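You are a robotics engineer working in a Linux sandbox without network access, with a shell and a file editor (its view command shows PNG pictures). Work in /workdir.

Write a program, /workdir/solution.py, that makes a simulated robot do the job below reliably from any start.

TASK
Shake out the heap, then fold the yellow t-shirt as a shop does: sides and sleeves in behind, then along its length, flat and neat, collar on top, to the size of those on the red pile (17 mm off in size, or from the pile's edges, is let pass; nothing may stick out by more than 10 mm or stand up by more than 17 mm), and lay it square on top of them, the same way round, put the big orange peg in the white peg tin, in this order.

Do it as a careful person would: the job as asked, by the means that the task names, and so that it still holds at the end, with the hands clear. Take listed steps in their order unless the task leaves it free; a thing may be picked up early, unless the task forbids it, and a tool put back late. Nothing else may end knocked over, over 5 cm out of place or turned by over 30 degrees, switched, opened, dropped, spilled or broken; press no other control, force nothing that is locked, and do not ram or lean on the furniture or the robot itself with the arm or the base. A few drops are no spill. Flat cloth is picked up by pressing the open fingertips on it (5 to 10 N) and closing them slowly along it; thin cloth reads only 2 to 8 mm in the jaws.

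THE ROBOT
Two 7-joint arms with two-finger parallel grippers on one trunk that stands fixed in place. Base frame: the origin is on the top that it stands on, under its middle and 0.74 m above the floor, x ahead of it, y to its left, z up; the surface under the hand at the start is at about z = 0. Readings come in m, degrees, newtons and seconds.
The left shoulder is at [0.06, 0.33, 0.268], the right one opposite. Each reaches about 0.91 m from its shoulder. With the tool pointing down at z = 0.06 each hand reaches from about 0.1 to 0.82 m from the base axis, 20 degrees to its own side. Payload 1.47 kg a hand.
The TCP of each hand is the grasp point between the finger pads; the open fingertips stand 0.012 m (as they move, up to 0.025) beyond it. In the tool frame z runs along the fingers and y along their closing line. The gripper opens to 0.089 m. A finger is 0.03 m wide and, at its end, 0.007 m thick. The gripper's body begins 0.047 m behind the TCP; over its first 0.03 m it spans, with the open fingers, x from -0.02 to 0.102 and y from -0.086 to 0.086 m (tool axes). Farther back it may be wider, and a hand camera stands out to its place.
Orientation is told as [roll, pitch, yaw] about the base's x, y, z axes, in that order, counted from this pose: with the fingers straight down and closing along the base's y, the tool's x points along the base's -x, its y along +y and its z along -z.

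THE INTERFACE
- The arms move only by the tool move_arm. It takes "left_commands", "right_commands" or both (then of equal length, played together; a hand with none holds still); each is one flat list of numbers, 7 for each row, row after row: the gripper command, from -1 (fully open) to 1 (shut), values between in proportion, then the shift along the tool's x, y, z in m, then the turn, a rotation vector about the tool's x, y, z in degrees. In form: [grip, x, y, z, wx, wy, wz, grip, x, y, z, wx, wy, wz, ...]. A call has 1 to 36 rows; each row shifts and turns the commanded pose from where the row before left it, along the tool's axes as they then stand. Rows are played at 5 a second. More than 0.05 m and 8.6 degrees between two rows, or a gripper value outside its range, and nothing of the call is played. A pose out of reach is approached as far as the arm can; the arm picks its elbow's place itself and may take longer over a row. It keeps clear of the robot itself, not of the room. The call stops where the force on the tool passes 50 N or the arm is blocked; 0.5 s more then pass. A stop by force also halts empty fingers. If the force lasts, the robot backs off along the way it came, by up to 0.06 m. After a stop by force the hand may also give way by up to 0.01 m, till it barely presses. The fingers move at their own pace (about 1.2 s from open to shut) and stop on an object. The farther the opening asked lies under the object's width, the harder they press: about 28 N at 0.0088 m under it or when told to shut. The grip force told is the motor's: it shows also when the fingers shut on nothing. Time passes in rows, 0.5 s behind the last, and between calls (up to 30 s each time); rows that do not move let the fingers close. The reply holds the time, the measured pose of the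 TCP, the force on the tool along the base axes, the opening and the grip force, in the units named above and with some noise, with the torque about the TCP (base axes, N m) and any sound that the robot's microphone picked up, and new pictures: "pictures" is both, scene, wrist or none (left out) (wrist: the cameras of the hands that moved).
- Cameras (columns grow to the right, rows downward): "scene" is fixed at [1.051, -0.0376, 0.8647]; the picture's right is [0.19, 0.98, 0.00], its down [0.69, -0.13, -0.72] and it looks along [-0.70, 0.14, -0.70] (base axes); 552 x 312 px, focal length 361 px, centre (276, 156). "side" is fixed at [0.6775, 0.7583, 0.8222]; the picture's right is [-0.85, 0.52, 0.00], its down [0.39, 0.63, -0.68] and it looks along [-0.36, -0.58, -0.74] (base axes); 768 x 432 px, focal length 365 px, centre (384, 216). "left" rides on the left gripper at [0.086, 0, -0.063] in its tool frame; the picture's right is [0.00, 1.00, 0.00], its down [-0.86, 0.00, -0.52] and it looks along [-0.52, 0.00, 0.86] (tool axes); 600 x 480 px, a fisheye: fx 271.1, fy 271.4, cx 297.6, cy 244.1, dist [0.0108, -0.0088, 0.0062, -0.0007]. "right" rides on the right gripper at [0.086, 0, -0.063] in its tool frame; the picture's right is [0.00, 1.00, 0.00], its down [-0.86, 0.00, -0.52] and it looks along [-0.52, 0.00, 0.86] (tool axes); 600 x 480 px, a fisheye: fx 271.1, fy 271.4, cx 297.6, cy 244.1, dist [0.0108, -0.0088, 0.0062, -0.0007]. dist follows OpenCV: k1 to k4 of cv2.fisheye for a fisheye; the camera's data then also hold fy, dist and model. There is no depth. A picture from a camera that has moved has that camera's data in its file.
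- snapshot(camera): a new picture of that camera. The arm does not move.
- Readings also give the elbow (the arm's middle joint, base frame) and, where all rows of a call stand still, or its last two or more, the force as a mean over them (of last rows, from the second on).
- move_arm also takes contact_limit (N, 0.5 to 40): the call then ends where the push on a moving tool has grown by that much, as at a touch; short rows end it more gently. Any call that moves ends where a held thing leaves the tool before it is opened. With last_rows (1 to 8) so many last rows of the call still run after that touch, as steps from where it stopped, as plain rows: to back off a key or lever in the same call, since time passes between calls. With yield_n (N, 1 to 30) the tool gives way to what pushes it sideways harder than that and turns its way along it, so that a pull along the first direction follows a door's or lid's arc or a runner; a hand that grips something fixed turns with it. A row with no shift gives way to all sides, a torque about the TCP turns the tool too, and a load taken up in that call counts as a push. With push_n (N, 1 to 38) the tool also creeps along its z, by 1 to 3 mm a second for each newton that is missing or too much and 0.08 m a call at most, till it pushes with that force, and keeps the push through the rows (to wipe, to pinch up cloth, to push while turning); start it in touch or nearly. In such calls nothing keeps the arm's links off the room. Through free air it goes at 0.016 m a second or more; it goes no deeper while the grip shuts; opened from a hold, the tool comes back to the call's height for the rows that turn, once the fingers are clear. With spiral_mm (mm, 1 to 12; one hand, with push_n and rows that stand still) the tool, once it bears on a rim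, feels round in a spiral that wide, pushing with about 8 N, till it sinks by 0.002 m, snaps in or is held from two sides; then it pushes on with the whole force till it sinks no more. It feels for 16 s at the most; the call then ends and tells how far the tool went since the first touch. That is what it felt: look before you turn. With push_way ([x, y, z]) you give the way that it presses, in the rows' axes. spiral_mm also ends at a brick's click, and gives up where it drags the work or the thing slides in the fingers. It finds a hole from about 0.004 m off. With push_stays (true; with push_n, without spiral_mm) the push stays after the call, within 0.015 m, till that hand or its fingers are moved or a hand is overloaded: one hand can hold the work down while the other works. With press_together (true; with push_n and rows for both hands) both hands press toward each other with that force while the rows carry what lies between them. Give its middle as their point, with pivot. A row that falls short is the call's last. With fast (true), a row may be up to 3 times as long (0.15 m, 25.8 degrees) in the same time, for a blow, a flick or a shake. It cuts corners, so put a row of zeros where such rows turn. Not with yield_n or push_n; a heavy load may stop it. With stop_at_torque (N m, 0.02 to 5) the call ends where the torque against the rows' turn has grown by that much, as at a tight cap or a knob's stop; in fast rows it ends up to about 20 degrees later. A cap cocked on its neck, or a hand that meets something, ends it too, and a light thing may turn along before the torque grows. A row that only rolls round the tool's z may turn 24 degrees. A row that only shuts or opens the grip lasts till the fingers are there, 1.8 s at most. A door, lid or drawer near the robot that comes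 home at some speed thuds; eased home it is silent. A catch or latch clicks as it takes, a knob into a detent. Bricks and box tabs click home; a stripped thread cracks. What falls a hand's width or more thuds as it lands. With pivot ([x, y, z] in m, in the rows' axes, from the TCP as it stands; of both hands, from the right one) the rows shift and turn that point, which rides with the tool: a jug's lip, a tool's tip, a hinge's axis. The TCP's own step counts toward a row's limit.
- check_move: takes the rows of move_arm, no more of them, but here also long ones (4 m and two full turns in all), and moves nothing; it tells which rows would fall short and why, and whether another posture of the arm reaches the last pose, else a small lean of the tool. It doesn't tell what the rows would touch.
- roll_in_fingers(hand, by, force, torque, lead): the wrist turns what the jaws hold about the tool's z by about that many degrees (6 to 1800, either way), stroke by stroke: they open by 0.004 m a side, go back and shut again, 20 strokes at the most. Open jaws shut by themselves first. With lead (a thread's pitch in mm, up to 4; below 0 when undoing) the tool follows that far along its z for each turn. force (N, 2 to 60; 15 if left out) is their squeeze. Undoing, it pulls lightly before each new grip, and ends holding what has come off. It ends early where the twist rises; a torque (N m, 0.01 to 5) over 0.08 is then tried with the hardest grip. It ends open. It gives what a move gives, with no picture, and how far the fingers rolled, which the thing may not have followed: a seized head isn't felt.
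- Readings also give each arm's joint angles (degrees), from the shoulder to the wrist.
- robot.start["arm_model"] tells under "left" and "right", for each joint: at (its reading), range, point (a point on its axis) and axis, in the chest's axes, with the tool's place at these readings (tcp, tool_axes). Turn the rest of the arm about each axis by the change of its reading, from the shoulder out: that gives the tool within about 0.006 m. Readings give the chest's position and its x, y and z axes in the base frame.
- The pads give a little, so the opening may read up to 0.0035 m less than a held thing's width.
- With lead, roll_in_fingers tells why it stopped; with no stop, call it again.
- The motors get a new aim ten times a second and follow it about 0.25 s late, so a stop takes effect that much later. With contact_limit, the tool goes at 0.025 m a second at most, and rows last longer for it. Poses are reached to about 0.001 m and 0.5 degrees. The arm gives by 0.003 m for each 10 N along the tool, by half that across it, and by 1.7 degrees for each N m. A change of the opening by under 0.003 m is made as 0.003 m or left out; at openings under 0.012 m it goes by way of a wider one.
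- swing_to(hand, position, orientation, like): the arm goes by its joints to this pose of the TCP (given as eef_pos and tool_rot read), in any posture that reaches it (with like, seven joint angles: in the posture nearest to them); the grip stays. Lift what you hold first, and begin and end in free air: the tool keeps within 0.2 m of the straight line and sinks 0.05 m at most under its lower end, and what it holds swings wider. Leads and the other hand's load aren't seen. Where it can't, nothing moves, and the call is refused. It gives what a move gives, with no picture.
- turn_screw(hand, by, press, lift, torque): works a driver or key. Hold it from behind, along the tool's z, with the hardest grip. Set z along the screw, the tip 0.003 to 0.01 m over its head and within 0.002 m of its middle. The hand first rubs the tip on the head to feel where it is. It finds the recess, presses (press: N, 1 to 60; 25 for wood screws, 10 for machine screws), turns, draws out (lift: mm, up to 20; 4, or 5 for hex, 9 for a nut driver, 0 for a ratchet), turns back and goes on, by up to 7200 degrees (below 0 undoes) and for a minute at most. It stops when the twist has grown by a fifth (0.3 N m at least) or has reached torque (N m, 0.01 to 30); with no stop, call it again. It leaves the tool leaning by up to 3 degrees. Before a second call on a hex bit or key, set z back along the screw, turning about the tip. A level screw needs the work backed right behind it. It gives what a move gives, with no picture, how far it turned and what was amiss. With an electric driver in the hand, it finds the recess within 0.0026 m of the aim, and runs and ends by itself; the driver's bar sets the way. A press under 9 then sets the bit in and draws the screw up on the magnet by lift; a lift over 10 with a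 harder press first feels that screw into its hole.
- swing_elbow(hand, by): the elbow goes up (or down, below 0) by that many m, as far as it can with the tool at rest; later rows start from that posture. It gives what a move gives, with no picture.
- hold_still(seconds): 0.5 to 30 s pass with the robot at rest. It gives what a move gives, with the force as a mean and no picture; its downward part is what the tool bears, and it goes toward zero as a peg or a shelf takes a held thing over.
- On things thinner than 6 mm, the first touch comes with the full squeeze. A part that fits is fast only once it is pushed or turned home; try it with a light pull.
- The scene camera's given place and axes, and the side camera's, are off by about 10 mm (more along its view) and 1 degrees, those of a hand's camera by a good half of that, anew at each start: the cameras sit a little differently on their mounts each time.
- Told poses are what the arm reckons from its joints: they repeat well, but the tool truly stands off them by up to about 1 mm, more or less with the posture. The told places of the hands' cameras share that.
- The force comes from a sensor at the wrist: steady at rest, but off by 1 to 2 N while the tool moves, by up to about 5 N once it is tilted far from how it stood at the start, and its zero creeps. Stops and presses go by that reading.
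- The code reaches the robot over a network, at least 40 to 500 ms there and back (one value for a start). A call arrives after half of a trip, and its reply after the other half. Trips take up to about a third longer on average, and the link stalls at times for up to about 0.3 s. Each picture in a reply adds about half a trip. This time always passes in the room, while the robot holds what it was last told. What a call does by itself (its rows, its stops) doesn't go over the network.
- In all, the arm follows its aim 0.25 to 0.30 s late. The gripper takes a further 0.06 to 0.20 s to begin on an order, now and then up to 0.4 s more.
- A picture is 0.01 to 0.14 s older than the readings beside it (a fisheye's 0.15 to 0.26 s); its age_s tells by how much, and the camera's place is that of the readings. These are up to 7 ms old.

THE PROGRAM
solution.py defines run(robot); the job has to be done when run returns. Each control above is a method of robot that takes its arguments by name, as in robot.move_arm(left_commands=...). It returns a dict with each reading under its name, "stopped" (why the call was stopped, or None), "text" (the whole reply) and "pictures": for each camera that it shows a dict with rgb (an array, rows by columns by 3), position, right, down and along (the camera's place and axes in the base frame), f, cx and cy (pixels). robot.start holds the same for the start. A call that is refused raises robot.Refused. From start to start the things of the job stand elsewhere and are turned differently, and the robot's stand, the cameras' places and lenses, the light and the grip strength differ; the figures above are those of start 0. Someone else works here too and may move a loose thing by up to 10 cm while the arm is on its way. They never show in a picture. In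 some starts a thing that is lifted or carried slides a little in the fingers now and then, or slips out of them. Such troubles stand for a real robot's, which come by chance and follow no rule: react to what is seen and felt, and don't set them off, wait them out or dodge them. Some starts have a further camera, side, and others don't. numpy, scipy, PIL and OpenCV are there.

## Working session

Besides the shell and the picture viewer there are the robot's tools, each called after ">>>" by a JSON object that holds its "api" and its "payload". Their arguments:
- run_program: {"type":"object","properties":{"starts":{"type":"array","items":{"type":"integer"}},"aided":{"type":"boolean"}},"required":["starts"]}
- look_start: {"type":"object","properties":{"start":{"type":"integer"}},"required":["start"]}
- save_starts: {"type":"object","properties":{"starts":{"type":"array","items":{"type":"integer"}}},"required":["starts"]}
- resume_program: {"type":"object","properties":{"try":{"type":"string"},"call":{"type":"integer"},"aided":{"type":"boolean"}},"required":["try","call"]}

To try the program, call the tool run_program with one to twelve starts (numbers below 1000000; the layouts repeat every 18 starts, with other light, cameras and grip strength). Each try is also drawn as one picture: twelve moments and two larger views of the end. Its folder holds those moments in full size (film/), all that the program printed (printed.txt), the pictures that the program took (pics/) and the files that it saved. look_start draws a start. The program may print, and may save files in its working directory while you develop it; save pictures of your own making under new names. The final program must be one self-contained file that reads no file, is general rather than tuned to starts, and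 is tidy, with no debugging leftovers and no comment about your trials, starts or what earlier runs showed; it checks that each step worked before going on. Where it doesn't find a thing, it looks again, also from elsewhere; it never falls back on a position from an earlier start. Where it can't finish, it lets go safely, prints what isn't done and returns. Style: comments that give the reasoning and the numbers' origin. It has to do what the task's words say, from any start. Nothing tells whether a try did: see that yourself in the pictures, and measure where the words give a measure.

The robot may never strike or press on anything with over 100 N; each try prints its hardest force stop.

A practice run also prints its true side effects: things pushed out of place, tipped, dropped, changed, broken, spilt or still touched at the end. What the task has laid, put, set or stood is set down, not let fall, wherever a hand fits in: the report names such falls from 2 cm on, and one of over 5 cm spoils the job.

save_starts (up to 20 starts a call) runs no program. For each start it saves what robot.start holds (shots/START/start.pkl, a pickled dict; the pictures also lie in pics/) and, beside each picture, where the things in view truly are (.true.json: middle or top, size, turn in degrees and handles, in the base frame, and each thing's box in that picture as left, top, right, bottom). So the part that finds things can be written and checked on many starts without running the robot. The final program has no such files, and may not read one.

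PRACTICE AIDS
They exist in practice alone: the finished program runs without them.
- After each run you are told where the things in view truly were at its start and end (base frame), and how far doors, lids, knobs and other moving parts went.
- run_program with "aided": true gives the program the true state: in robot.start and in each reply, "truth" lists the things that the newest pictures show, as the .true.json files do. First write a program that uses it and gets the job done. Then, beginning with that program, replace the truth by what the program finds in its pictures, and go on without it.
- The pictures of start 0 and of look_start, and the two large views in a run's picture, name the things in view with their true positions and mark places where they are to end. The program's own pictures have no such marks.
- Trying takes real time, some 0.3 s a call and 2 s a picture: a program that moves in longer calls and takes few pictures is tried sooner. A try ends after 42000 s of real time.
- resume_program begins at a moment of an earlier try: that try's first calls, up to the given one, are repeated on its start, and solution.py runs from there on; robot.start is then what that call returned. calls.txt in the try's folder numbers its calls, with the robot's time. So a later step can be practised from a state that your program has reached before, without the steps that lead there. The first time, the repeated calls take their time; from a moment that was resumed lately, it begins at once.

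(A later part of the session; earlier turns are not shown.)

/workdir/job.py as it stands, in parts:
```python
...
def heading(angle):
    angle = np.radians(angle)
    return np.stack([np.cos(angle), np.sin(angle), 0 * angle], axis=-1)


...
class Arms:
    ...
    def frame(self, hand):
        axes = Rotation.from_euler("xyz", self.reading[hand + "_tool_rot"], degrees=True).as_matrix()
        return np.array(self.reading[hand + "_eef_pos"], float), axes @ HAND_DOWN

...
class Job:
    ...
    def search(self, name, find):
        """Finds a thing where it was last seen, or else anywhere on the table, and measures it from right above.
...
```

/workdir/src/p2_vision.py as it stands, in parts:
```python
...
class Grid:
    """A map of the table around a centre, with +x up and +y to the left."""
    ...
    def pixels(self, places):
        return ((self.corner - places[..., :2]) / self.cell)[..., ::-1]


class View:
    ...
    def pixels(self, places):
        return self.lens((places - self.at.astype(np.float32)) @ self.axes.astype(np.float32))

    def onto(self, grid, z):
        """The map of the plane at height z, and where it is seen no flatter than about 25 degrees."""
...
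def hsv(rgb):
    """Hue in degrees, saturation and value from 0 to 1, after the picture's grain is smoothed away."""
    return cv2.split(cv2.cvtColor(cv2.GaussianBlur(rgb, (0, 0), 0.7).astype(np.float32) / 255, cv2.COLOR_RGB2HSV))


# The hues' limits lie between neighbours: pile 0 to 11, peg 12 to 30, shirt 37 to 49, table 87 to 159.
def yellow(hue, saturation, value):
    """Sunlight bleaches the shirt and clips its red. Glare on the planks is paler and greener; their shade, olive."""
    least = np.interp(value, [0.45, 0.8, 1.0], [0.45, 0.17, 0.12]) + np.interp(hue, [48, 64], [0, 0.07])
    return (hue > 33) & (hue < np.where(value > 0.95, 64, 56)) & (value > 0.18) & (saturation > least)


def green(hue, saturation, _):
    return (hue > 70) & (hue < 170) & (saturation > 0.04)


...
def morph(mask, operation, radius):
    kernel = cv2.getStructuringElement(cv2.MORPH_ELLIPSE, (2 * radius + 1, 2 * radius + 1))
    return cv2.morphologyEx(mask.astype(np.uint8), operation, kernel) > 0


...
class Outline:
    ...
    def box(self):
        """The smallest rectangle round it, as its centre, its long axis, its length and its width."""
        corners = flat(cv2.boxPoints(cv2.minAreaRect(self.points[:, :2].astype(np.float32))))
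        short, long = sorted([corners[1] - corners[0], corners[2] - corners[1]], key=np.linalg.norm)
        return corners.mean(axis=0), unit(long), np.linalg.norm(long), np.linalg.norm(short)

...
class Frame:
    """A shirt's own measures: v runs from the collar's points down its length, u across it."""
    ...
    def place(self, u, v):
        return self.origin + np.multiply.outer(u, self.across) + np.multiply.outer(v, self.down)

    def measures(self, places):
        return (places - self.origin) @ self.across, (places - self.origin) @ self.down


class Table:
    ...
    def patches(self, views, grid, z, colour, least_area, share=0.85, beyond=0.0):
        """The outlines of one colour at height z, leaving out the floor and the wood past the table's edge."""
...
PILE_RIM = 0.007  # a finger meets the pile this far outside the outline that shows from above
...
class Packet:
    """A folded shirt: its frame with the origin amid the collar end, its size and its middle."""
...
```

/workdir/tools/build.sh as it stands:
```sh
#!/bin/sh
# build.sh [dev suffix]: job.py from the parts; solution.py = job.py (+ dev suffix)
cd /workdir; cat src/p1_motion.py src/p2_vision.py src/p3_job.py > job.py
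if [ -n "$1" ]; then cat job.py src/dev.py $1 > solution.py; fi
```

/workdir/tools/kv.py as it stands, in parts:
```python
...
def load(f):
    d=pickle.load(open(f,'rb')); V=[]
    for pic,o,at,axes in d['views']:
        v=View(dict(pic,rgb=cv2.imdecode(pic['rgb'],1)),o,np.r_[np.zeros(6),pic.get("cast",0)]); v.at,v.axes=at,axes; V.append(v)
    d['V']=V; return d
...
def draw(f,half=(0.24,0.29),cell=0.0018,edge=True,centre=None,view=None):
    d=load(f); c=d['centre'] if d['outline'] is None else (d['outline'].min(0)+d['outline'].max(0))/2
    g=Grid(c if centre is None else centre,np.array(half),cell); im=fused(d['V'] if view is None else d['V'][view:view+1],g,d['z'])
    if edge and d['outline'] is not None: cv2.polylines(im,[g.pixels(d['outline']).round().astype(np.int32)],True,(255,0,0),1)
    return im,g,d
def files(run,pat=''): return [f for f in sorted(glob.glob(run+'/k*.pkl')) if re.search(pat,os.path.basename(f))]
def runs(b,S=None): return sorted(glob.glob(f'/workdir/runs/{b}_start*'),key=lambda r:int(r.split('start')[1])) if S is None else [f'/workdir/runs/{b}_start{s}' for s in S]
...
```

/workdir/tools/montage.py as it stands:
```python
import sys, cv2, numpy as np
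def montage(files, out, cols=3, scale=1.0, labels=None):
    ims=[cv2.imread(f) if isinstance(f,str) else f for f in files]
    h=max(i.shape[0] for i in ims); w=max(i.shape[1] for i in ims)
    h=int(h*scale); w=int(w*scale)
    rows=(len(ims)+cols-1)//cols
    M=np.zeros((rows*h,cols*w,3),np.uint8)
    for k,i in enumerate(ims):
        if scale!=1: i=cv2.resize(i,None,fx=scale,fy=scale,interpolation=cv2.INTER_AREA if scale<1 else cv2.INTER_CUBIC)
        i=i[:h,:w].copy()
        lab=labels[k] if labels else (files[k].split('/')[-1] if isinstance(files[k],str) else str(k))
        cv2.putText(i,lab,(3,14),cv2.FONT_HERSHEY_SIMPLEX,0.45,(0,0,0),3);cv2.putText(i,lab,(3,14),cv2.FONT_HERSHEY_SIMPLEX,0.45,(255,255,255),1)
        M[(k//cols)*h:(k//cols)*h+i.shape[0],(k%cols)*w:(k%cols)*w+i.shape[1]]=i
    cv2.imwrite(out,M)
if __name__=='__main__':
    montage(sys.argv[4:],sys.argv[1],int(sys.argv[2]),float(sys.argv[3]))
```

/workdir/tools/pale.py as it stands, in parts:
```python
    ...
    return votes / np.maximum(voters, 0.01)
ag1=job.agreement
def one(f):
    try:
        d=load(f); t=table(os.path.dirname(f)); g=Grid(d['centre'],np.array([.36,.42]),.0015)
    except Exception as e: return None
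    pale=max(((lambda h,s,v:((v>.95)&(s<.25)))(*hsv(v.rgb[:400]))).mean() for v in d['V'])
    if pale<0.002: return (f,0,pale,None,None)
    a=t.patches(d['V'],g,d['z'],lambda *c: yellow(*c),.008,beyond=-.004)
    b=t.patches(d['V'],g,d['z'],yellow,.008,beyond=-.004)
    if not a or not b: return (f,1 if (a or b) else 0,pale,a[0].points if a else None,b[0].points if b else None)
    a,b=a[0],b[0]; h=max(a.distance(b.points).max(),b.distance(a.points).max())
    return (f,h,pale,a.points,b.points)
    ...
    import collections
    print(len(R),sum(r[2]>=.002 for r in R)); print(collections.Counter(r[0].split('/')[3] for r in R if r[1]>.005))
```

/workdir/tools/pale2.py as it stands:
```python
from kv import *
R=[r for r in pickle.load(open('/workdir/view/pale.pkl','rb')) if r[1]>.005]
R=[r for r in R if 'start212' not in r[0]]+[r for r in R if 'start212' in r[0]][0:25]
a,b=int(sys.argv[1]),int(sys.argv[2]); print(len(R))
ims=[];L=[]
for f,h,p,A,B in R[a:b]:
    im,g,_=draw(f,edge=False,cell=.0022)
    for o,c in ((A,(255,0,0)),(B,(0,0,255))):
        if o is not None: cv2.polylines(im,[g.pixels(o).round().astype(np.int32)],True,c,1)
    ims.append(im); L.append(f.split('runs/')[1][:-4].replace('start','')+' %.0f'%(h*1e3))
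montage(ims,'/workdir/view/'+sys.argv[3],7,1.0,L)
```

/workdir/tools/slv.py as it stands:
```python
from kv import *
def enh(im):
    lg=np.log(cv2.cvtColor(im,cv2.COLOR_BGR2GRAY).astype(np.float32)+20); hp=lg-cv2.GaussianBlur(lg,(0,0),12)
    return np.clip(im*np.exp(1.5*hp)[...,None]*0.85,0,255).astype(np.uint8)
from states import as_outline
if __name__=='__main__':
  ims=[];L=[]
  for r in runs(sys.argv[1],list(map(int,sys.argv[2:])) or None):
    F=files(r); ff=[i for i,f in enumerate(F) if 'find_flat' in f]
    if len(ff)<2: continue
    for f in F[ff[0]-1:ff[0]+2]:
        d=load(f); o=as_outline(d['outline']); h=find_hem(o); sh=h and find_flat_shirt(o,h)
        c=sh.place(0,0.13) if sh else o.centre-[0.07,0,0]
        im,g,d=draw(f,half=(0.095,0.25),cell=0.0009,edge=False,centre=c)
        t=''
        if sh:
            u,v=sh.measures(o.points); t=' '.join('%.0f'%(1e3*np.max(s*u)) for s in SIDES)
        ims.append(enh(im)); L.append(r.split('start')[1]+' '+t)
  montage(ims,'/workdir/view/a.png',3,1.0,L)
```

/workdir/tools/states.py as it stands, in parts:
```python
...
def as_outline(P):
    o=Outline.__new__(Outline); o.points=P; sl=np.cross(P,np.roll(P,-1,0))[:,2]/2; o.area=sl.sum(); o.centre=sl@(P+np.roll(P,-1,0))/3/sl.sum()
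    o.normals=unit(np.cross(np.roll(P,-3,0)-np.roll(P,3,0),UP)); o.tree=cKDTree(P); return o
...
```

View /workdir/view/a.png

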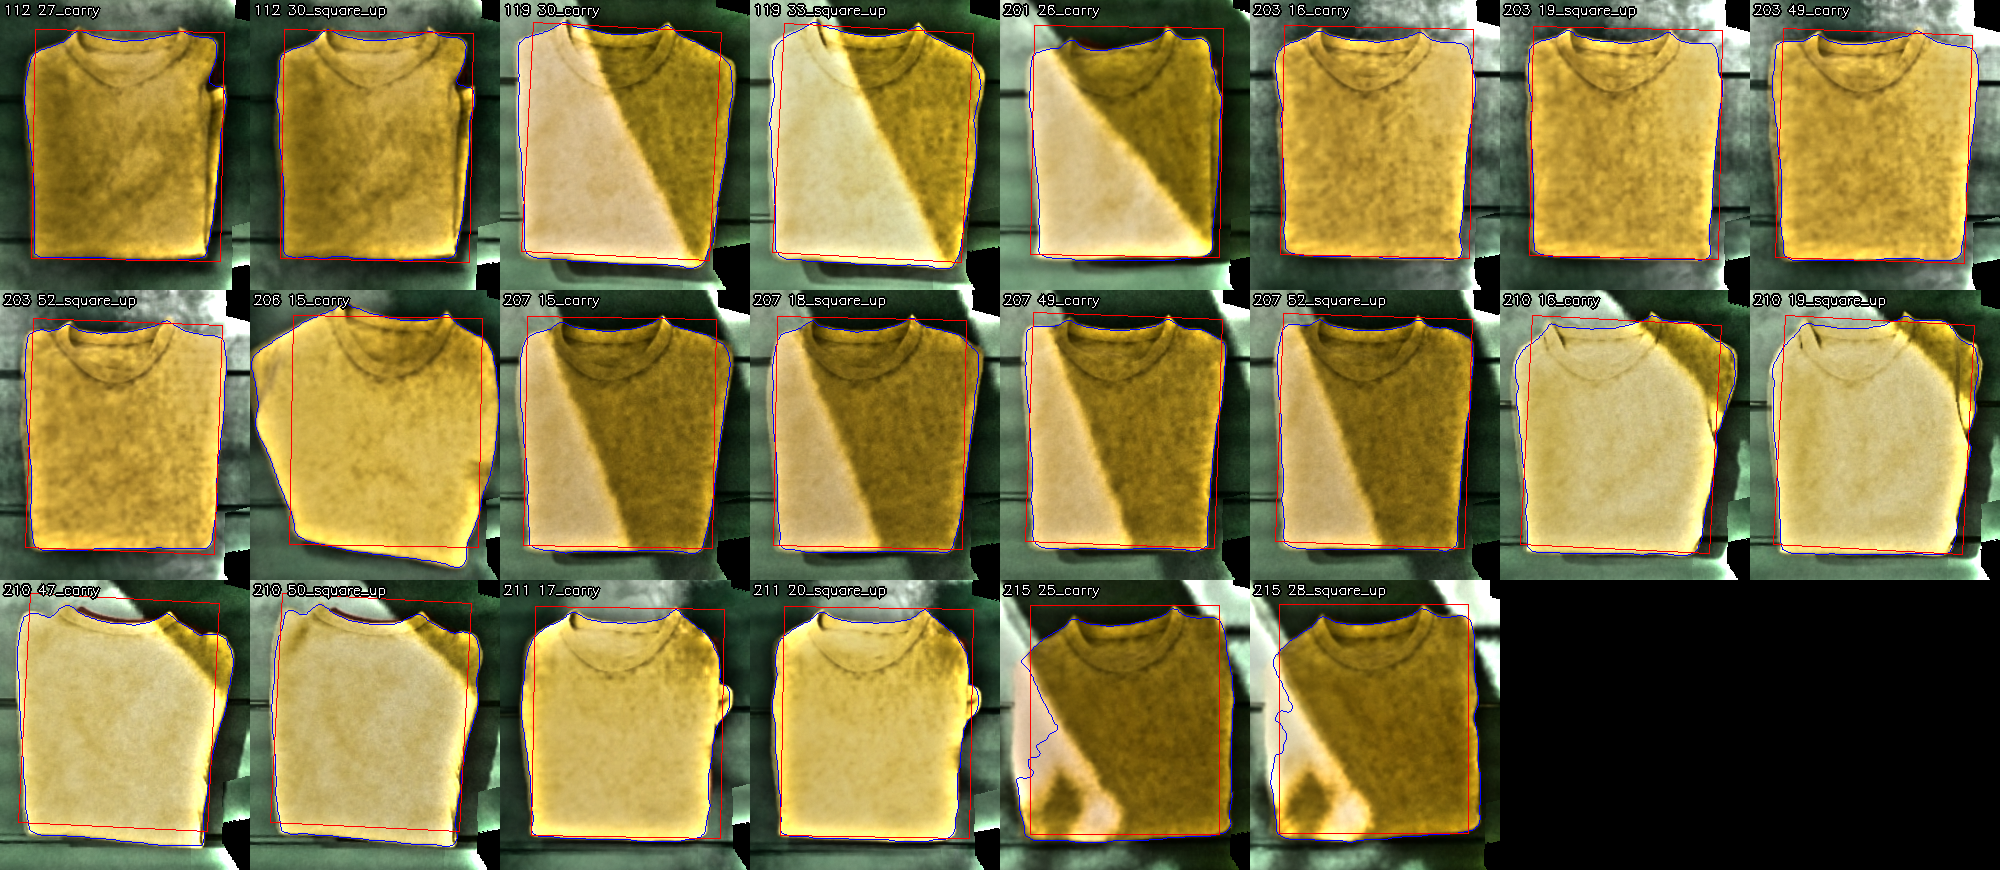

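```bash
cd /workdir/tools; cat > t1.py <<'E'
from kv import *
f='/workdir/runs/026_start215/k25_carry.pkl'
print(pickle.load(open(os.path.dirname(f)+'/stock.pkl','rb'))[1])
for view in (0,1):
    im,g,d=draw(f,half=(.145,.125),cell=.001,edge=False,view=view); rgb=np.ascontiguousarray(im[...,::-1]); H,S,V=hsv(rgb)
    for x,y in ((35,120),(35,150),(70,220),(150,150),(10,30),(5,150)): print(view,rgb[y,x],'%.0f %.2f %.2f'%(H[y,x],S[y,x],V[y,x]))
# hue of bright cells inside the closed outline, per view
out=[]
for f in sorted(glob.glob('/workdir/runs/02[236]*/k*.pkl')):
    if not re.search('spread|find_flat|fold_|carry|square_up',f): continue
    d=load(f)
    if d['outline'] is None: continue
    g=Grid(d['centre'],np.array([.36,.42]),.003)
    m=np.zeros(g.shape,np.uint8); cv2.fillPoly(m,[g.pixels(d['outline']).round().astype(np.int32)],1); m=morph(morph(m,cv2.MORPH_CLOSE,12),cv2.MORPH_ERODE,3)
    for v in d['V']:
        rgb,seen=v.onto(g,d['z']); h,s,val=hsv(rgb); e=m&seen&(s<.4)&(val>.75)&(h<70)
        if e.sum()>100: out.append((np.percentile(h[e],10),np.median(s[e]),np.median(val[e]),f[14:-4]))
out.sort()
for o in out[:25]: print('%.1f %.2f %.2f %s'%o)
print(len(out),np.percentile([o[0] for o in out],[1,5,10,25,50]))
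E
python3 t1.py
```

```text
{'left': array([-0.   ,  0.003, -0.008, -0.011,  0.01 ,  0.007,  0.115]), 'right': array([ 0.004,  0.001, -0.003, -0.001, -0.008, -0.002,  0.105])}
0 [254 220 184] 31 0.27 0.99
0 [251 219 180] 33 0.28 0.98
0 [151 117  18] 44 0.88 0.60
0 [132 101   9] 44 0.93 0.52
0 [48 63 35] 94 0.44 0.25
0 [196 227 193] 116 0.15 0.89
1 [238 206 169] 32 0.29 0.93
1 [236 208 171] 34 0.28 0.93
1 [147 115  20] 45 0.86 0.58
1 [133 102  11] 45 0.92 0.52
1 [205 221 203] 113 0.08 0.87
1 [ 99 124  90] 103 0.28 0.49
31.8 0.29 0.96 026_start215/k03_spread
32.1 0.34 0.99 026_start215/k16_find_flat
32.1 0.34 0.98 026_start215/k06_find_flat
32.3 0.28 0.94 026_start215/k06_find_flat
32.3 0.35 0.98 026_start215/k19_fold_side
32.7 0.34 0.93 026_start215/k04_spread
32.7 0.34 0.98 026_start215/k25_carry
32.9 0.27 1.00 026_start215/k18_fold_side
32.9 0.28 1.00 026_start215/k12_spread
33.0 0.28 1.00 026_start215/k20_fold_length
33.3 0.33 1.00 026_start215/k05_spread
33.3 0.27 1.00 026_start215/k13_spread
33.3 0.34 1.00 026_start215/k18_fold_side
33.4 0.33 1.00 026_start215/k17_find_flat
33.6 0.25 1.00 026_start215/k16_find_flat
34.0 0.34 0.98 026_start208/k16_spread
34.1 0.34 0.98 026_start208/k18_find_flat
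34.2 0.35 0.98 026_start208/k13_spread
34.2 0.35 0.91 026_start215/k25_carry
34.3 0.29 0.95 022_start15/k04_spread
34.4 0.29 0.94 022_start15/k06_find_flat
34.4 0.30 0.98 022_start15/k03_spread
34.4 0.29 0.98 022_start15/k07_find_flat
34.7 0.31 0.98 022_start15/k09_fold_side
34.9 0.31 0.99 026_start212/k27_spread
746 [32.877 36.036 36.875 39.767 43.146]
```

```bash
cd /workdir; python3 - <<'E'
p='src/p2_vision.py'; s=open(p).read()
old=s[s.index('def yellow('):s.index('def green(')]
new='''def yellow(hue, saturation, value):
    """Sunlight turns the shirt pale and pinkish. Glare on the planks is paler and greener; their shade, olive."""
    least = np.interp(value, [0.45, 0.8, 1.0], [0.45, 0.17, 0.12]) + np.interp(hue, [48, 64], [0, 0.07])
    reddest = np.where((value > 0.8) & (saturation < 0.45), 26, 33)
    return (hue > reddest) & (hue < np.where(value > 0.95, 64, 56)) & (value > 0.18) & (saturation > least)


'''
s=s.replace(old,new); open(p,'w').write(s)
E
sh tools/build.sh; cd tools; python3 - <<'E'
s=open('pale.py').read()
s=s.replace("a=t.patches(d['V'],g,d['z'],lambda *c: yellow(*c),.008,beyond=-.004)","job.yellow=y0; a=t.patches(d['V'],g,d['z'],y0,.008,beyond=-.004); job.yellow=yellow")
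s=s.replace("ag1=job.agreement","def y0(h,s,v): return yellow(h,s,v)&(h>33)")
s=s.replace("if pale<0.002","if pale<0").replace("r[1]>.005","r[1]>.003")
open('pale.py','w').write(s)
E
python3 pale.py; sed -i 's/r\[1\]>.005/r[1]>.003/' pale2.py; python3 pale2.py 0 42 a.png
```

```text
1073
1073 863
Counter({'026_start215': 8, '013_start15': 1, '022_start10': 1, '023_start117': 1, '026_start212': 1})
12
```

View /workdir/view/a.png

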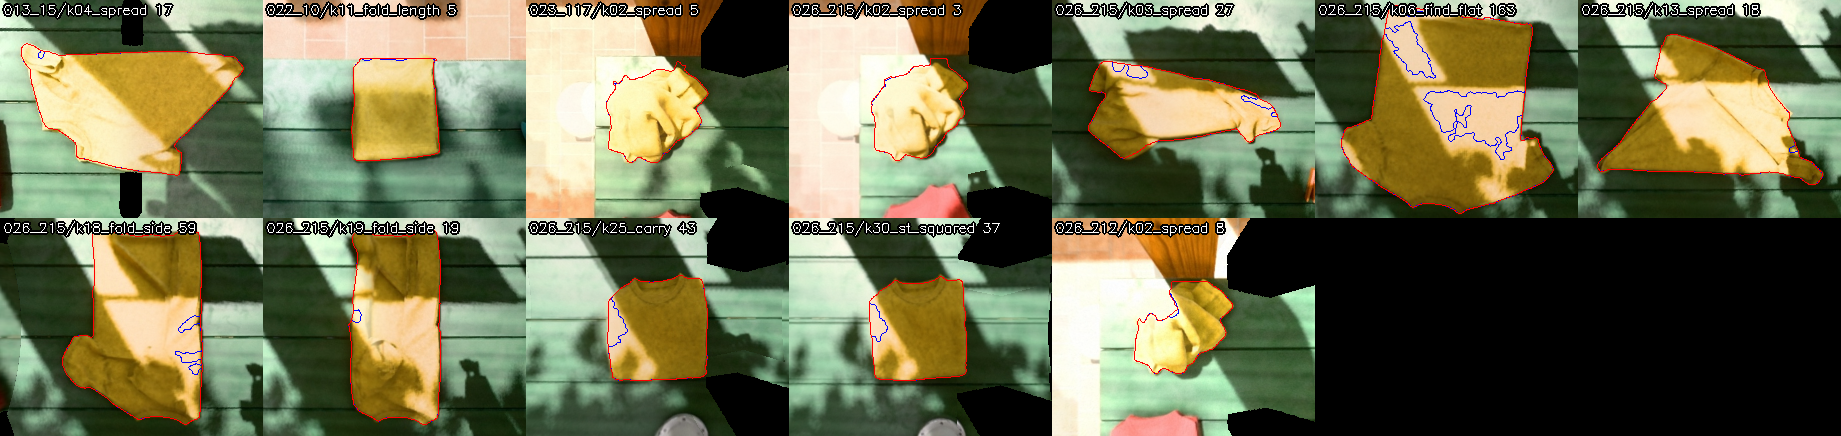

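```bash
cd /workdir/tools; cat > wid.py <<'E'
"""wid.py batches : widths along the strip and along the laid shirt"""
from states import *
def widths(u,v,ats):
    return [ (u[np.abs(v-a)<.012].max(), -u[np.abs(v-a)<.012].min()) for a in ats]
rows=[]
for b in sys.argv[1:]:
  for r in runs(b):
    F=files(r)
    for i,f in enumerate(F):
        if 'fold_length' not in f: continue
        S=[g for g in F[:i] if 'fold_side' in g][-1]; C=[g for g in F[i:i+14] if '_carry' in g][:1]
        if not C: continue
        o=as_outline(load(S)['outline']); c,ax,L,W=o.box(); ax=ax*np.sign(ax[0]); fr=Frame(c,ax); u,v=fr.measures(o.points); v-=v.min()
        a=np.sum(widths(u,v,(.05,.11,.22,.36)),1)
        p=Packet(as_outline(load(f)['outline']),-ax); u,v=p.frame.measures(p.outline.points); pw=np.sum(widths(u,v,(.05,.11,.2)),1)
        p=Packet(as_outline(load(C[0])['outline']),-ax); u,v=p.frame.measures(p.outline.points); w=np.sum(widths(u,v,(.05,.11,.2)),1)
        rows.append(np.r_[a,pw,w,p.extent[0],p.length]); print(b,r.split('start')[1].rjust(4),'strip',(a*1e3).round(),'packet',(pw*1e3).round(),'laid',(w*1e3).round(),'ext %.0f len %.0f'%(p.extent[0]*1e3,p.length*1e3))
R=np.array(rows); print(np.median(R,0)*1e3); print(R.std(0)*1e3); print(np.corrcoef(R.T)[10].round(2))
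E
python3 wid.py 022 023 026
```

```text
022    1 strip [182. 185. 183. 177.] packet [180. 182. 185.] laid [194. 190. 179.] ext 193 len 231
022    3 strip [183. 182. 179. 173.] packet [180. 182. 181.] laid [188. 188. 181.] ext 189 len 234
022    6 strip [188. 186. 177. 174.] packet [185. 188. 189.] laid [212. 204. 191.] ext 211 len 227
022    8 strip [180. 178. 180. 183.] packet [187. 190. 188.] laid [198. 193. 181.] ext 197 len 238
022   10 strip [184. 187. 184. 179.] packet [178. 184. 190.] laid [199. 195. 191.] ext 198 len 236
022   12 strip [178. 178. 177. 166.] packet [177. 186. 185.] laid [189. 190. 185.] ext 189 len 229
022   13 strip [183. 182. 170. 171.] packet [185. 189. 184.] laid [194. 199. 178.] ext 198 len 230
022   14 strip [178. 183. 182. 174.] packet [179. 182. 189.] laid [204. 199. 189.] ext 202 len 229
022   15 strip [181. 181. 179. 173.] packet [177. 179. 185.] laid [199. 198. 183.] ext 200 len 229
023  108 strip [183. 183. 179. 177.] packet [177. 189. 191.] laid [197. 206. 189.] ext 206 len 238
023  110 strip [179. 179. 177. 175.] packet [181. 185. 185.] laid [196. 192. 184.] ext 195 len 227
023  113 strip [179. 178. 181. 180.] packet [188. 188. 188.] laid [200. 193. 185.] ext 198 len 228
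023  114 strip [177. 176. 172. 170.] packet [177. 179. 174.] laid [200. 195. 174.] ext 199 len 229
023  114 strip [180. 180. 180. 179.] packet [186. 188. 186.] laid [198. 195. 184.] ext 196 len 236
023  115 strip [180. 182. 180. 178.] packet [187. 189. 191.] laid [202. 200. 189.] ext 202 len 229
023  117 strip [181. 182. 183. 180.] packet [184. 191. 187.] laid [211. 201. 184.] ext 210 len 232
023  117 strip [179. 179. 181. 185.] packet [183. 192. 193.] laid [205. 199. 185.] ext 203 len 233
023  118 strip [179. 180. 177. 166.] packet [176. 180. 184.] laid [203. 198. 186.] ext 201 len 232
023  119 strip [178. 180. 179. 178.] packet [183. 190. 188.] laid [195. 191. 181.] ext 193 len 236
023  124 strip [181. 180. 174. 173.] packet [184. 187. 180.] laid [197. 191. 179.] ext 195 len 238
023  125 strip [173. 175. 174. 175.] packet [182. 190. 181.] laid [184. 182. 176.] ext 182 len 226
026  112 strip [172. 172. 166. 170.] packet [173. 175. 178.] laid [199. 193. 179.] ext 200 len 229
026  119 strip [183. 182. 178. 171.] packet [194. 193. 183.] laid [216. 210. 193.] ext 214 len 239
026  201 strip [166. 170. 175. 174.] packet [175. 176. 179.] laid [189. 186. 175.] ext 190 len 229
026  203 strip [173. 176. 178. 167.] packet [179. 178. 179.] laid [201. 188. 178.] ext 200 len 226
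026  203 strip [179. 182. 178. 177.] packet [183. 185. 183.] laid [206. 197. 185.] ext 204 len 230
026  206 strip [171. 176. 178. 170.] packet [169. 186. 188.] laid [242. 245. 204.] ext 243 len 256
026  207 strip [175. 178. 175. 170.] packet [177. 179. 181.] laid [210. 201. 184.] ext 208 len 235
026  207 strip [176. 177. 173. 170.] packet [174. 177. 180.] laid [201. 188. 178.] ext 199 len 231
026  210 strip [169. 167. 171. 170.] packet [178. 180. 178.] laid [220. 206. 180.] ext 218 len 239
026  210 strip [169. 170. 166. 165.] packet [177. 198. 184.] laid [216. 205. 181.] ext 214 len 231
026  211 strip [173. 174. 174. 169.] packet [184. 207. 179.] laid [195. 207. 180.] ext 206 len 232
026  215 strip [190. 197. 198. 183.] packet [213. 204. 214.] laid [210. 190. 214.] ext 215 len 233
[178.84  179.588 177.783 173.672 180.417 186.006 184.516 199.877 195.28  183.544 200.237 231.488]
[ 5.213  5.538  5.615  5.076  7.455  7.355  6.826 10.802 10.755  7.886 10.884  5.606]
[-0.08  0.01  0.05 -0.13  0.01  0.25  0.26  0.96  0.89  0.61  1.    0.65]
```

```bash
cd /workdir/tools; cat > t1.py <<'E'
from kv import *
for b in sys.argv[1:]:
  for r in runs(b):
    T=open(r+'/log.txt').read().split('\n'); holds=[]; cur=None
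    for i,l in enumerate(T):
        if l.startswith('#'):
            if 'fold_length' in l and 'take' not in l and 'look' not in l and cur!='L':
                cur='L'; holds=['len %s'%[float(x.split(' o ')[1].split()[0]) for x in T[i+1:i+3] if ' o ' in x]]
            if '/carry' in l and cur in('L','C'):
                cur='C'; holds.append('%s'%[round(1e3*float(x.split(' o ')[1].split()[0]),1) for x in T[i+1:i+3] if ' o ' in x])
        if l.startswith('SAY laid'): print(b,r.split('start')[1].rjust(4),' '.join(holds[:4]),l[8:100]); cur=None
E
python3 t1.py 022 023 026
```

```text
022    1 len [0.0036, 0.004] [7.2, 6.5] [7.2, 6.5] [7.2, 6.5]  0.186 x 0.231 out 0.005 edge 0.005 [-0.001  0.001] 0.8 top 0.077
022    3 len [0.004, 0.004] [6.8, 6.4] [6.8, 6.4] [6.8, 6.4]  0.186 x 0.234 out 0.003 edge 0.004 [ 0.001 -0.001] 0.4 top 0.077
022    6 len [0.0032, 0.0021] [5.9, 6.6] [5.9, 6.6] [5.6, 6.3]  0.201 x 0.227 out 0.007 edge 0.014 [-0.005 -0.   ] 1.8 top 0.076
022    8 len [0.004, 0.0036] [6.8, 6.0] [6.8, 6.0] [6.8, 6.0]  0.188 x 0.238 out 0.007 edge 0.005 [ 0.001 -0.001] -0.2 top 0.076
022   10 len [0.0023, 0.0027] [6.6, 7.4] [6.6, 7.4] [6.6, 7.0]  0.192 x 0.236 out 0.006 edge 0.009 [-0.002  0.   ] 3.0 top 0.078
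022   12 len [0.0025, 0.0035] [6.7, 6.7] [6.7, 6.7] [6.7, 6.7]  0.186 x 0.229 out 0.003 edge 0.008 [-0.007  0.003] 0.4 top 0.073
022   13 len [0.0029, 0.0032] [5.1, 5.5] [5.1, 5.5] [5.1, 5.5]  0.192 x 0.230 out 0.004 edge 0.014 [-0.008  0.004] -2.9 top 0.078
022   14 len [0.0036, 0.0033] [6.9, 6.9] [6.9, 6.9] [6.9, 6.9]  0.194 x 0.229 out 0.006 edge 0.008 [ 0.003 -0.001] 0.6 top 0.072
022   15 len [0.0044, 0.0044] [6.4, 7.6] [6.4, 7.6] [6.4, 7.6]  0.193 x 0.229 out 0.005 edge 0.009 [-0.001  0.001] 3.1 top 0.079
023  108 len [0.004, 0.0044] [6.3, 6.7] [6.3, 7.1] [6.1, 6.7]  0.197 x 0.238 out 0.007 ext 0.206 over [12.  9.  9.  4.] top 0.073 the shirt is not the siz
023  110 len [0.004, 0.0035] [6.4, 6.7] [6.4, 6.7] [6.4, 6.7]  0.189 x 0.227 out 0.004 ext 0.195 over [ 6.  1. -1.  1.] top 0.081 
023  113 len [0.0027, 0.0036] [5.6, 6.5] [5.6, 6.5] [5.6, 6.5]  0.191 x 0.228 out 0.005 ext 0.198 over [15. -1. -2.  0.] top 0.078 the shirt does not lie s
023  114 len [0.0032, 0.0029] [5.2, 6.7] [5.2, 6.7] [5.2, 6.7]  0.188 x 0.229 out 0.008 ext 0.199 over [9. 3. 1. 2.] top 0.079 
023  114 len [0.0029, 0.0041] [6.4, 6.1] [6.4, 6.1] [6.4, 6.1]  0.193 x 0.236 out 0.003 ext 0.196 over [8. 2. 5. 7.] top 0.072 
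023  115 len [0.0028, 0.0036] [7.1, 6.4] [7.1, 6.4] [6.9, 6.4]  0.195 x 0.229 out 0.004 ext 0.202 over [13. -0.  1. -1.] top 0.077 
023  117 len [0.0027, 0.0033] [5.7, 6.9] [5.7, 6.9] [5.7, 6.3]  0.194 x 0.232 out 0.011 ext 0.210 over [ 8. 16.  4.  9.] top 0.071 the shirt is not the siz
023  117 len [0.0033, 0.0033] [6.0, 7.2] [6.0, 7.2] [5.7, 7.2]  0.194 x 0.233 out 0.007 ext 0.203 over [10.  6.  6.  3.] top 0.074 
023  118 len [0.0032, 0.0041] [7.1, 7.1] [7.1, 7.1] [7.1, 7.1]  0.193 x 0.232 out 0.006 ext 0.201 over [ 4. 11.  1.  1.] top 0.071 
023  119 len [0.0031, 0.0047] [6.0, 6.8] [6.0, 6.8] [6.0, 6.8]  0.185 x 0.236 out 0.006 ext 0.193 over [2. 4. 3. 8.] top 0.076 
023  124 len [0.0023, 0.0039] [6.4, 6.9] [6.4, 6.9] [6.4, 6.4]  0.187 x 0.238 out 0.006 ext 0.195 over [ 2.  3. -0.  7.] top 0.075 
023  125 len [0.0032, 0.0035] [6.7, 5.9] [6.7, 5.9] [6.7, 5.7]  0.180 x 0.226 out 0.002 ext 0.182 over [ 1. -5. -3.  3.] top 0.081 
026  112 len [0.0036, 0.0036] [6.5, 6.1] [6.5, 6.5] [6.5, 6.1]  first 1 0.188 x 0.229 out 0.008 ext 0.200 over [ 8.  5.  3. -2.] top 0.083 
026  119 len [0.0023, 0.0036] [6.5, 6.8] [6.5, 6.8] [6.0, 6.8]  first 1 0.205 x 0.239 out 0.006 ext 0.214 over [12. 17.  5.  9.] top 0.071 the shirt is not
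026  201 len [0.0031, 0.0036] [6.7, 6.4] [6.7, 6.4] [6.7, 5.9]  first -1 0.183 x 0.229 out 0.005 ext 0.190 over [ 4.  1. -1.  4.] top 0.079 
026  203 len [0.0039, 0.0033] [6.3, 6.9] [6.3, 6.9] [6.3, 6.9]  first 1 0.184 x 0.226 out 0.011 ext 0.200 over [ 6.  6. -3.  3.] top 0.076 a part of the sh
026  203 len [0.0027, 0.0045] [6.3, 7.2] [6.3, 7.2] [6.3, 7.2]  first 1 0.192 x 0.230 out 0.007 ext 0.204 over [ 7.  9.  4. -1.] top 0.08 
026  206 len [0.0031, 0.0036] [2.9, 7.3] [2.9, 7.3] [2.9, 7.3]  first 1 0.231 x 0.256 out 0.017 ext 0.243 over [40. 19. 13. 21.] top 0.073 the shirt is not
026  207 len [0.0039, 0.0036] [6.9, 6.3] [6.9, 6.3] [6.9, 6.3]  first 1 0.195 x 0.235 out 0.008 ext 0.208 over [ 5. 16.  3.  7.] top 0.072 the shirt is not
026  207 len [0.0036, 0.0045] [6.9, 6.3] [6.9, 6.3] [6.9, 6.0]  first 1 0.184 x 0.231 out 0.009 ext 0.199 over [ 6.  6. -1.  6.] top 0.079 
026  210 len [0.0036, 0.0032] [6.8, 4.0] [6.8, 4.0] [6.4, 4.0]  first 1 0.196 x 0.239 out 0.014 ext 0.218 over [14. 17.  7.  7.] top 0.073 the shirt is not
026  210 len [0.0024, 0.0024] [7.2, 5.2] [7.2, 5.2] [6.8, 4.8]  first 1 0.195 x 0.231 out 0.011 ext 0.214 over [10. 18. -7. 14.] top 0.078 the shirt is not
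026  211 len [0.0016, 0.0048] [6.7, 6.4] [6.7, 6.4] [6.7, 6.4]  first 1 0.191 x 0.232 out 0.011 ext 0.206 over [11.  7. -1.  4.] top 0.077 the shirt is not
026  215 len [0.0025, 0.0019] [7.1, 6.5] [7.1, 6.5] [7.1, 6.5]  first -1 0.196 x 0.233 out 0.017 ext 0.215 over [15. 17. -0.  7.] top 0.076 the shirt is no
```

```bash
cd /workdir/tools; cat > t1.py <<'E'
from states import *
from slv import enh
ims=[];L=[]
for b,s in (('026',206),('026',210),('022',13),('023',114),('023',113),('026',119),('026',207),('023',117),('022',6)):
    r=f'/workdir/runs/{b}_start{s}'; F=files(r)
    for i,f in enumerate(F):
        if '_carry' not in f or '_stack' not in F[i-1] or 'st_' in F[i-1]: continue
        im,g,d=draw(F[i-1],half=(.145,.125),cell=.001,edge=False); im=enh(im)
        o=as_outline(d['outline']); p=Packet(o,heading(180))
        cv2.polylines(im,[g.pixels(o.points).round().astype(np.int32)],True,(255,0,0),1)
        for u in (-.064,.064):
            cv2.polylines(im,[g.pixels(p.frame.place(u+np.array([-1,1,1,-1])*.0145,p.length-np.array([0,0,.028,.028]))).round().astype(np.int32)],True,(0,0,255),1)
        ims.append(im); L.append(f'{b} {s}')
montage(ims,'/workdir/view/a.png',7,1.0,L)
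E
python3 t1.py
```

```text
(no output)
```

View /workdir/view/a.png

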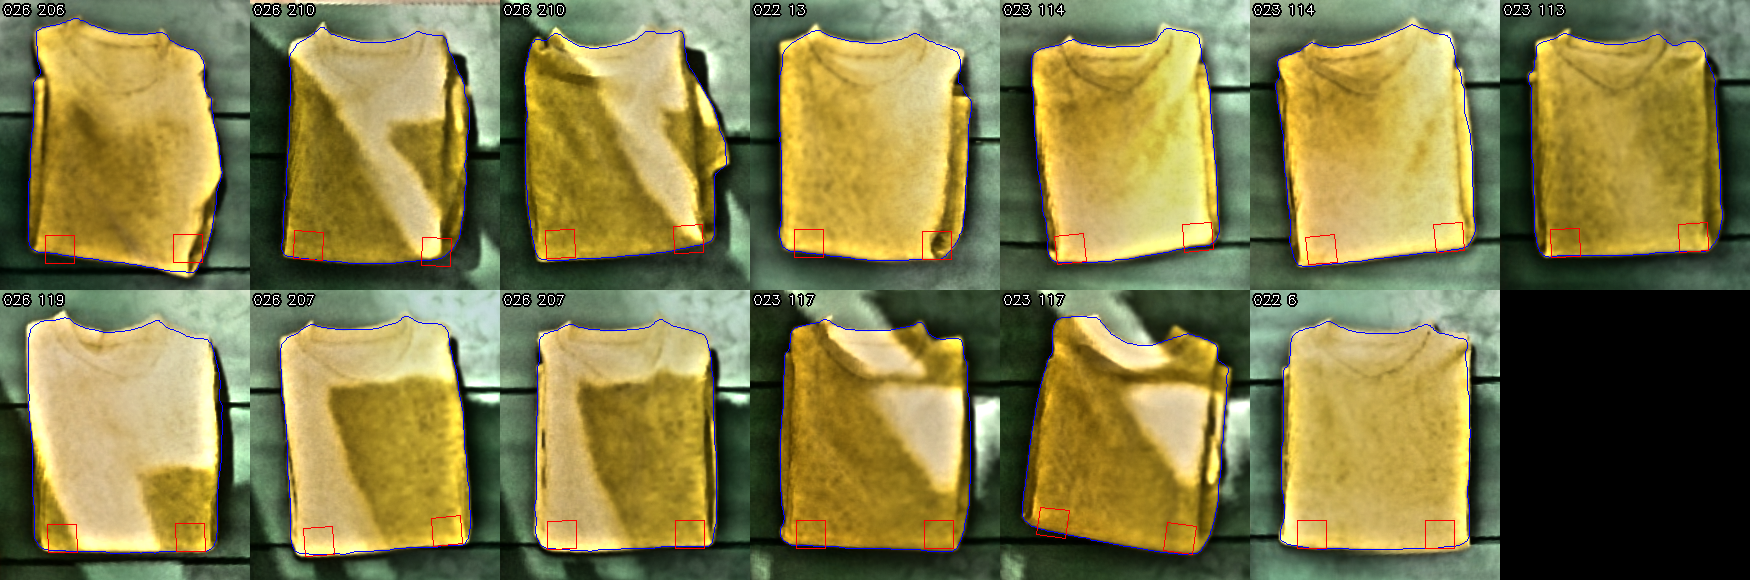

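```bash
cd /workdir/tools; cat > t1.py <<'E'
from states import *
rows=[]
for b in ('022','023','026'):
  for r in runs(b):
    F=files(r)
    for i,f in enumerate(F):
        if '_carry' not in f or '_stack' not in F[i-1] or 'st_' in F[i-1]: continue
        o=as_outline(load(F[i-1])['outline']); p=Packet(o,heading(180)); u,v=p.frame.measures(o.points)
        e=(v>p.length-.03); mid=(u[e].max()+u[e].min())/2; w=np.ptp(u[e])
        sk=[v[np.abs(u-a)<.008].max()-p.length for a in (-.064,.064)]
        pile=Packet(as_outline(load(F[i-2])['outline']),rim=PILE_RIM)
        q=as_outline(load(f)['outline']); U,V=pile.frame.measures(q.points)
        c=lambda m:(U[m].max()+U[m].min())/2
        off=0 if b=='022' else .003
        if b=='026' and r[-3:] in('201','215'): off=-.003
        rows.append([mid,sk[1]-sk[0],c(V>pile.length-.03)-off,c(V<.12)-off,w]); print(b,r.split('start')[1].rjust(4),(np.array(rows[-1])*1e3).round(1),off)
R=np.array(rows); R=R[np.abs(R[:,3])<.02]; print(R.mean(0)*1e3,R.std(0)*1e3); print(np.corrcoef(R.T).round(2))
for k in (2,3): print(np.linalg.lstsq(np.c_[R[:,:2],np.ones(len(R))],R[:,k],rcond=None)[0])
E
python3 t1.py; grep -n "offset" ../old/src_022/p3_job.py ../old/src_023/p3_job.py | head
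```

```text
022    1 [ -1.   -0.9  -0.3  -2.5 186.3] 0
022    3 [  0.6  -0.1   0.8   0.5 179.4] 0
022    6 [ -1.1  -1.5  -3.3  -6.6 189. ] 0
022    8 [ -0.2  -1.1   0.1  -0.8 187.2] 0
022   10 [  1.4  -8.4   3.3  -4.4 191.2] 0
022   12 [ -2.    3.7  -6.3  -7.6 184. ] 0
022   13 [ -2.2   3.5 -10.7  -7.5 182.5] 0
022   14 [  1.1  -4.9   3.6   2.1 189.1] 0
022   15 [ -0.    1.    0.   -3.5 185.9] 0
023  108 [ -0.4   1.2  -4.9  -4.2 188. ] 0.003
023  110 [ -0.8  -1.5  -2.8  -5.8 184.6] 0.003
023  113 [ -0.5   0.9  -3.  -11.7 187. ] 0.003
023  114 [ -0.1  -4.8  -5.5  -6.3 173.7] 0.003
023  114 [ -2.   -2.8  -4.9  -6.4 186.4] 0.003
023  115 [ -2.   -0.9  -6.4  -9.4 192. ] 0.003
023  117 [ -2.1   4.2  -4.5   1.3 185.5] 0.003
023  117 [ -0.8   6.6  -3.7  -5.1 191.6] 0.003
023  118 [ -1.3  -3.8  -4.    0.7 183.5] 0.003
023  119 [  0.1   3.2  -3.3  -1.9 184. ] 0.003
023  124 [ -1.    1.5  -4.2  -2.2 178.2] 0.003
023  125 [ -1.5  -2.4  -6.2  -5.7 176.9] 0.003
026  112 [  0.4  -3.2  -5.6  -4.4 177.3] 0.003
026  119 [ -0.9   1.1  -0.8  -0.3 183.1] 0.003
026  201 [ -0.1   1.1   1.3   1.8 178.7] -0.003
026  203 [ -3.2   4.6  -5.3  -3.1 175.5] 0.003
026  203 [  1.4  -6.5  -1.8  -1.9 183.6] 0.003
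026  206 [ -3.9  17.8  -3.  -13.8 182. ] 0.003
026  207 [ -1.3   1.3  -3.6   2.8 181.1] 0.003
026  207 [ -0.5  -2.2  -4.3  -3.1 181.1] 0.003
026  210 [ -2.3  -5.6  -6.8  -1.5 176.6] 0.003
026  210 [ -1.1  -7.4  -4.7   1.3 183.3] 0.003
026  211 [ -4.2  -3.8  -9.5  -5.3 178.9] 0.003
026  215 [  0.3   0.6   2.7   6.8 214. ] -0.003
[ -0.943  -0.292  -3.263  -3.261 184.275] [1.332 4.781 3.318 4.254 7.044]
[[ 1.   -0.45  0.68  0.4   0.29]
 [-0.45  1.   -0.1  -0.33  0.03]
 [ 0.68 -0.1   1.    0.47  0.46]
 [ 0.4  -0.33  0.47  1.    0.23]
 [ 0.29  0.03  0.46  0.23  1.  ]]
[ 1.991  0.181 -0.001]
[ 0.988 -0.172 -0.002]
../old/src_022/p3_job.py:336:            # Pulled by a sleeve, the shirt creeps toward its collar; pulling a little the other way offsets that.
../old/src_022/p3_job.py:575:        for offset in (0, 0.008, -0.008, 0.016, -0.016):
../old/src_022/p3_job.py:580:            move.to(tin + offset * outward + over, lean=0 * UP).by(UP * -0.012).play()
../old/src_022/p3_job.py:581:            move.to(tin + offset * outward + UP * 0.004).play(contact_limit=4)
../old/src_023/p3_job.py:338:            # Pulled by a sleeve, the shirt creeps toward its collar; pulling a little the other way offsets that.
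../old/src_023/p3_job.py:465:        down, offset = pile.frame.down, 0.003 * pile.frame.across
../old/src_023/p3_job.py:467:        move.to(collar + offset - down * 0.025 + UP * (hang + 0.04), yaws).wait(2).play()
../old/src_023/p3_job.py:469:        move.check_hold().to(collar + offset - down * 0.02 + UP * hang)
../old/src_023/p3_job.py:596:        for offset in (0, 0.008, -0.008, 0.016, -0.016):
../old/src_023/p3_job.py:601:            move.to(tin + offset * outward + over, lean=0 * UP).by(UP * -0.012).play()
```

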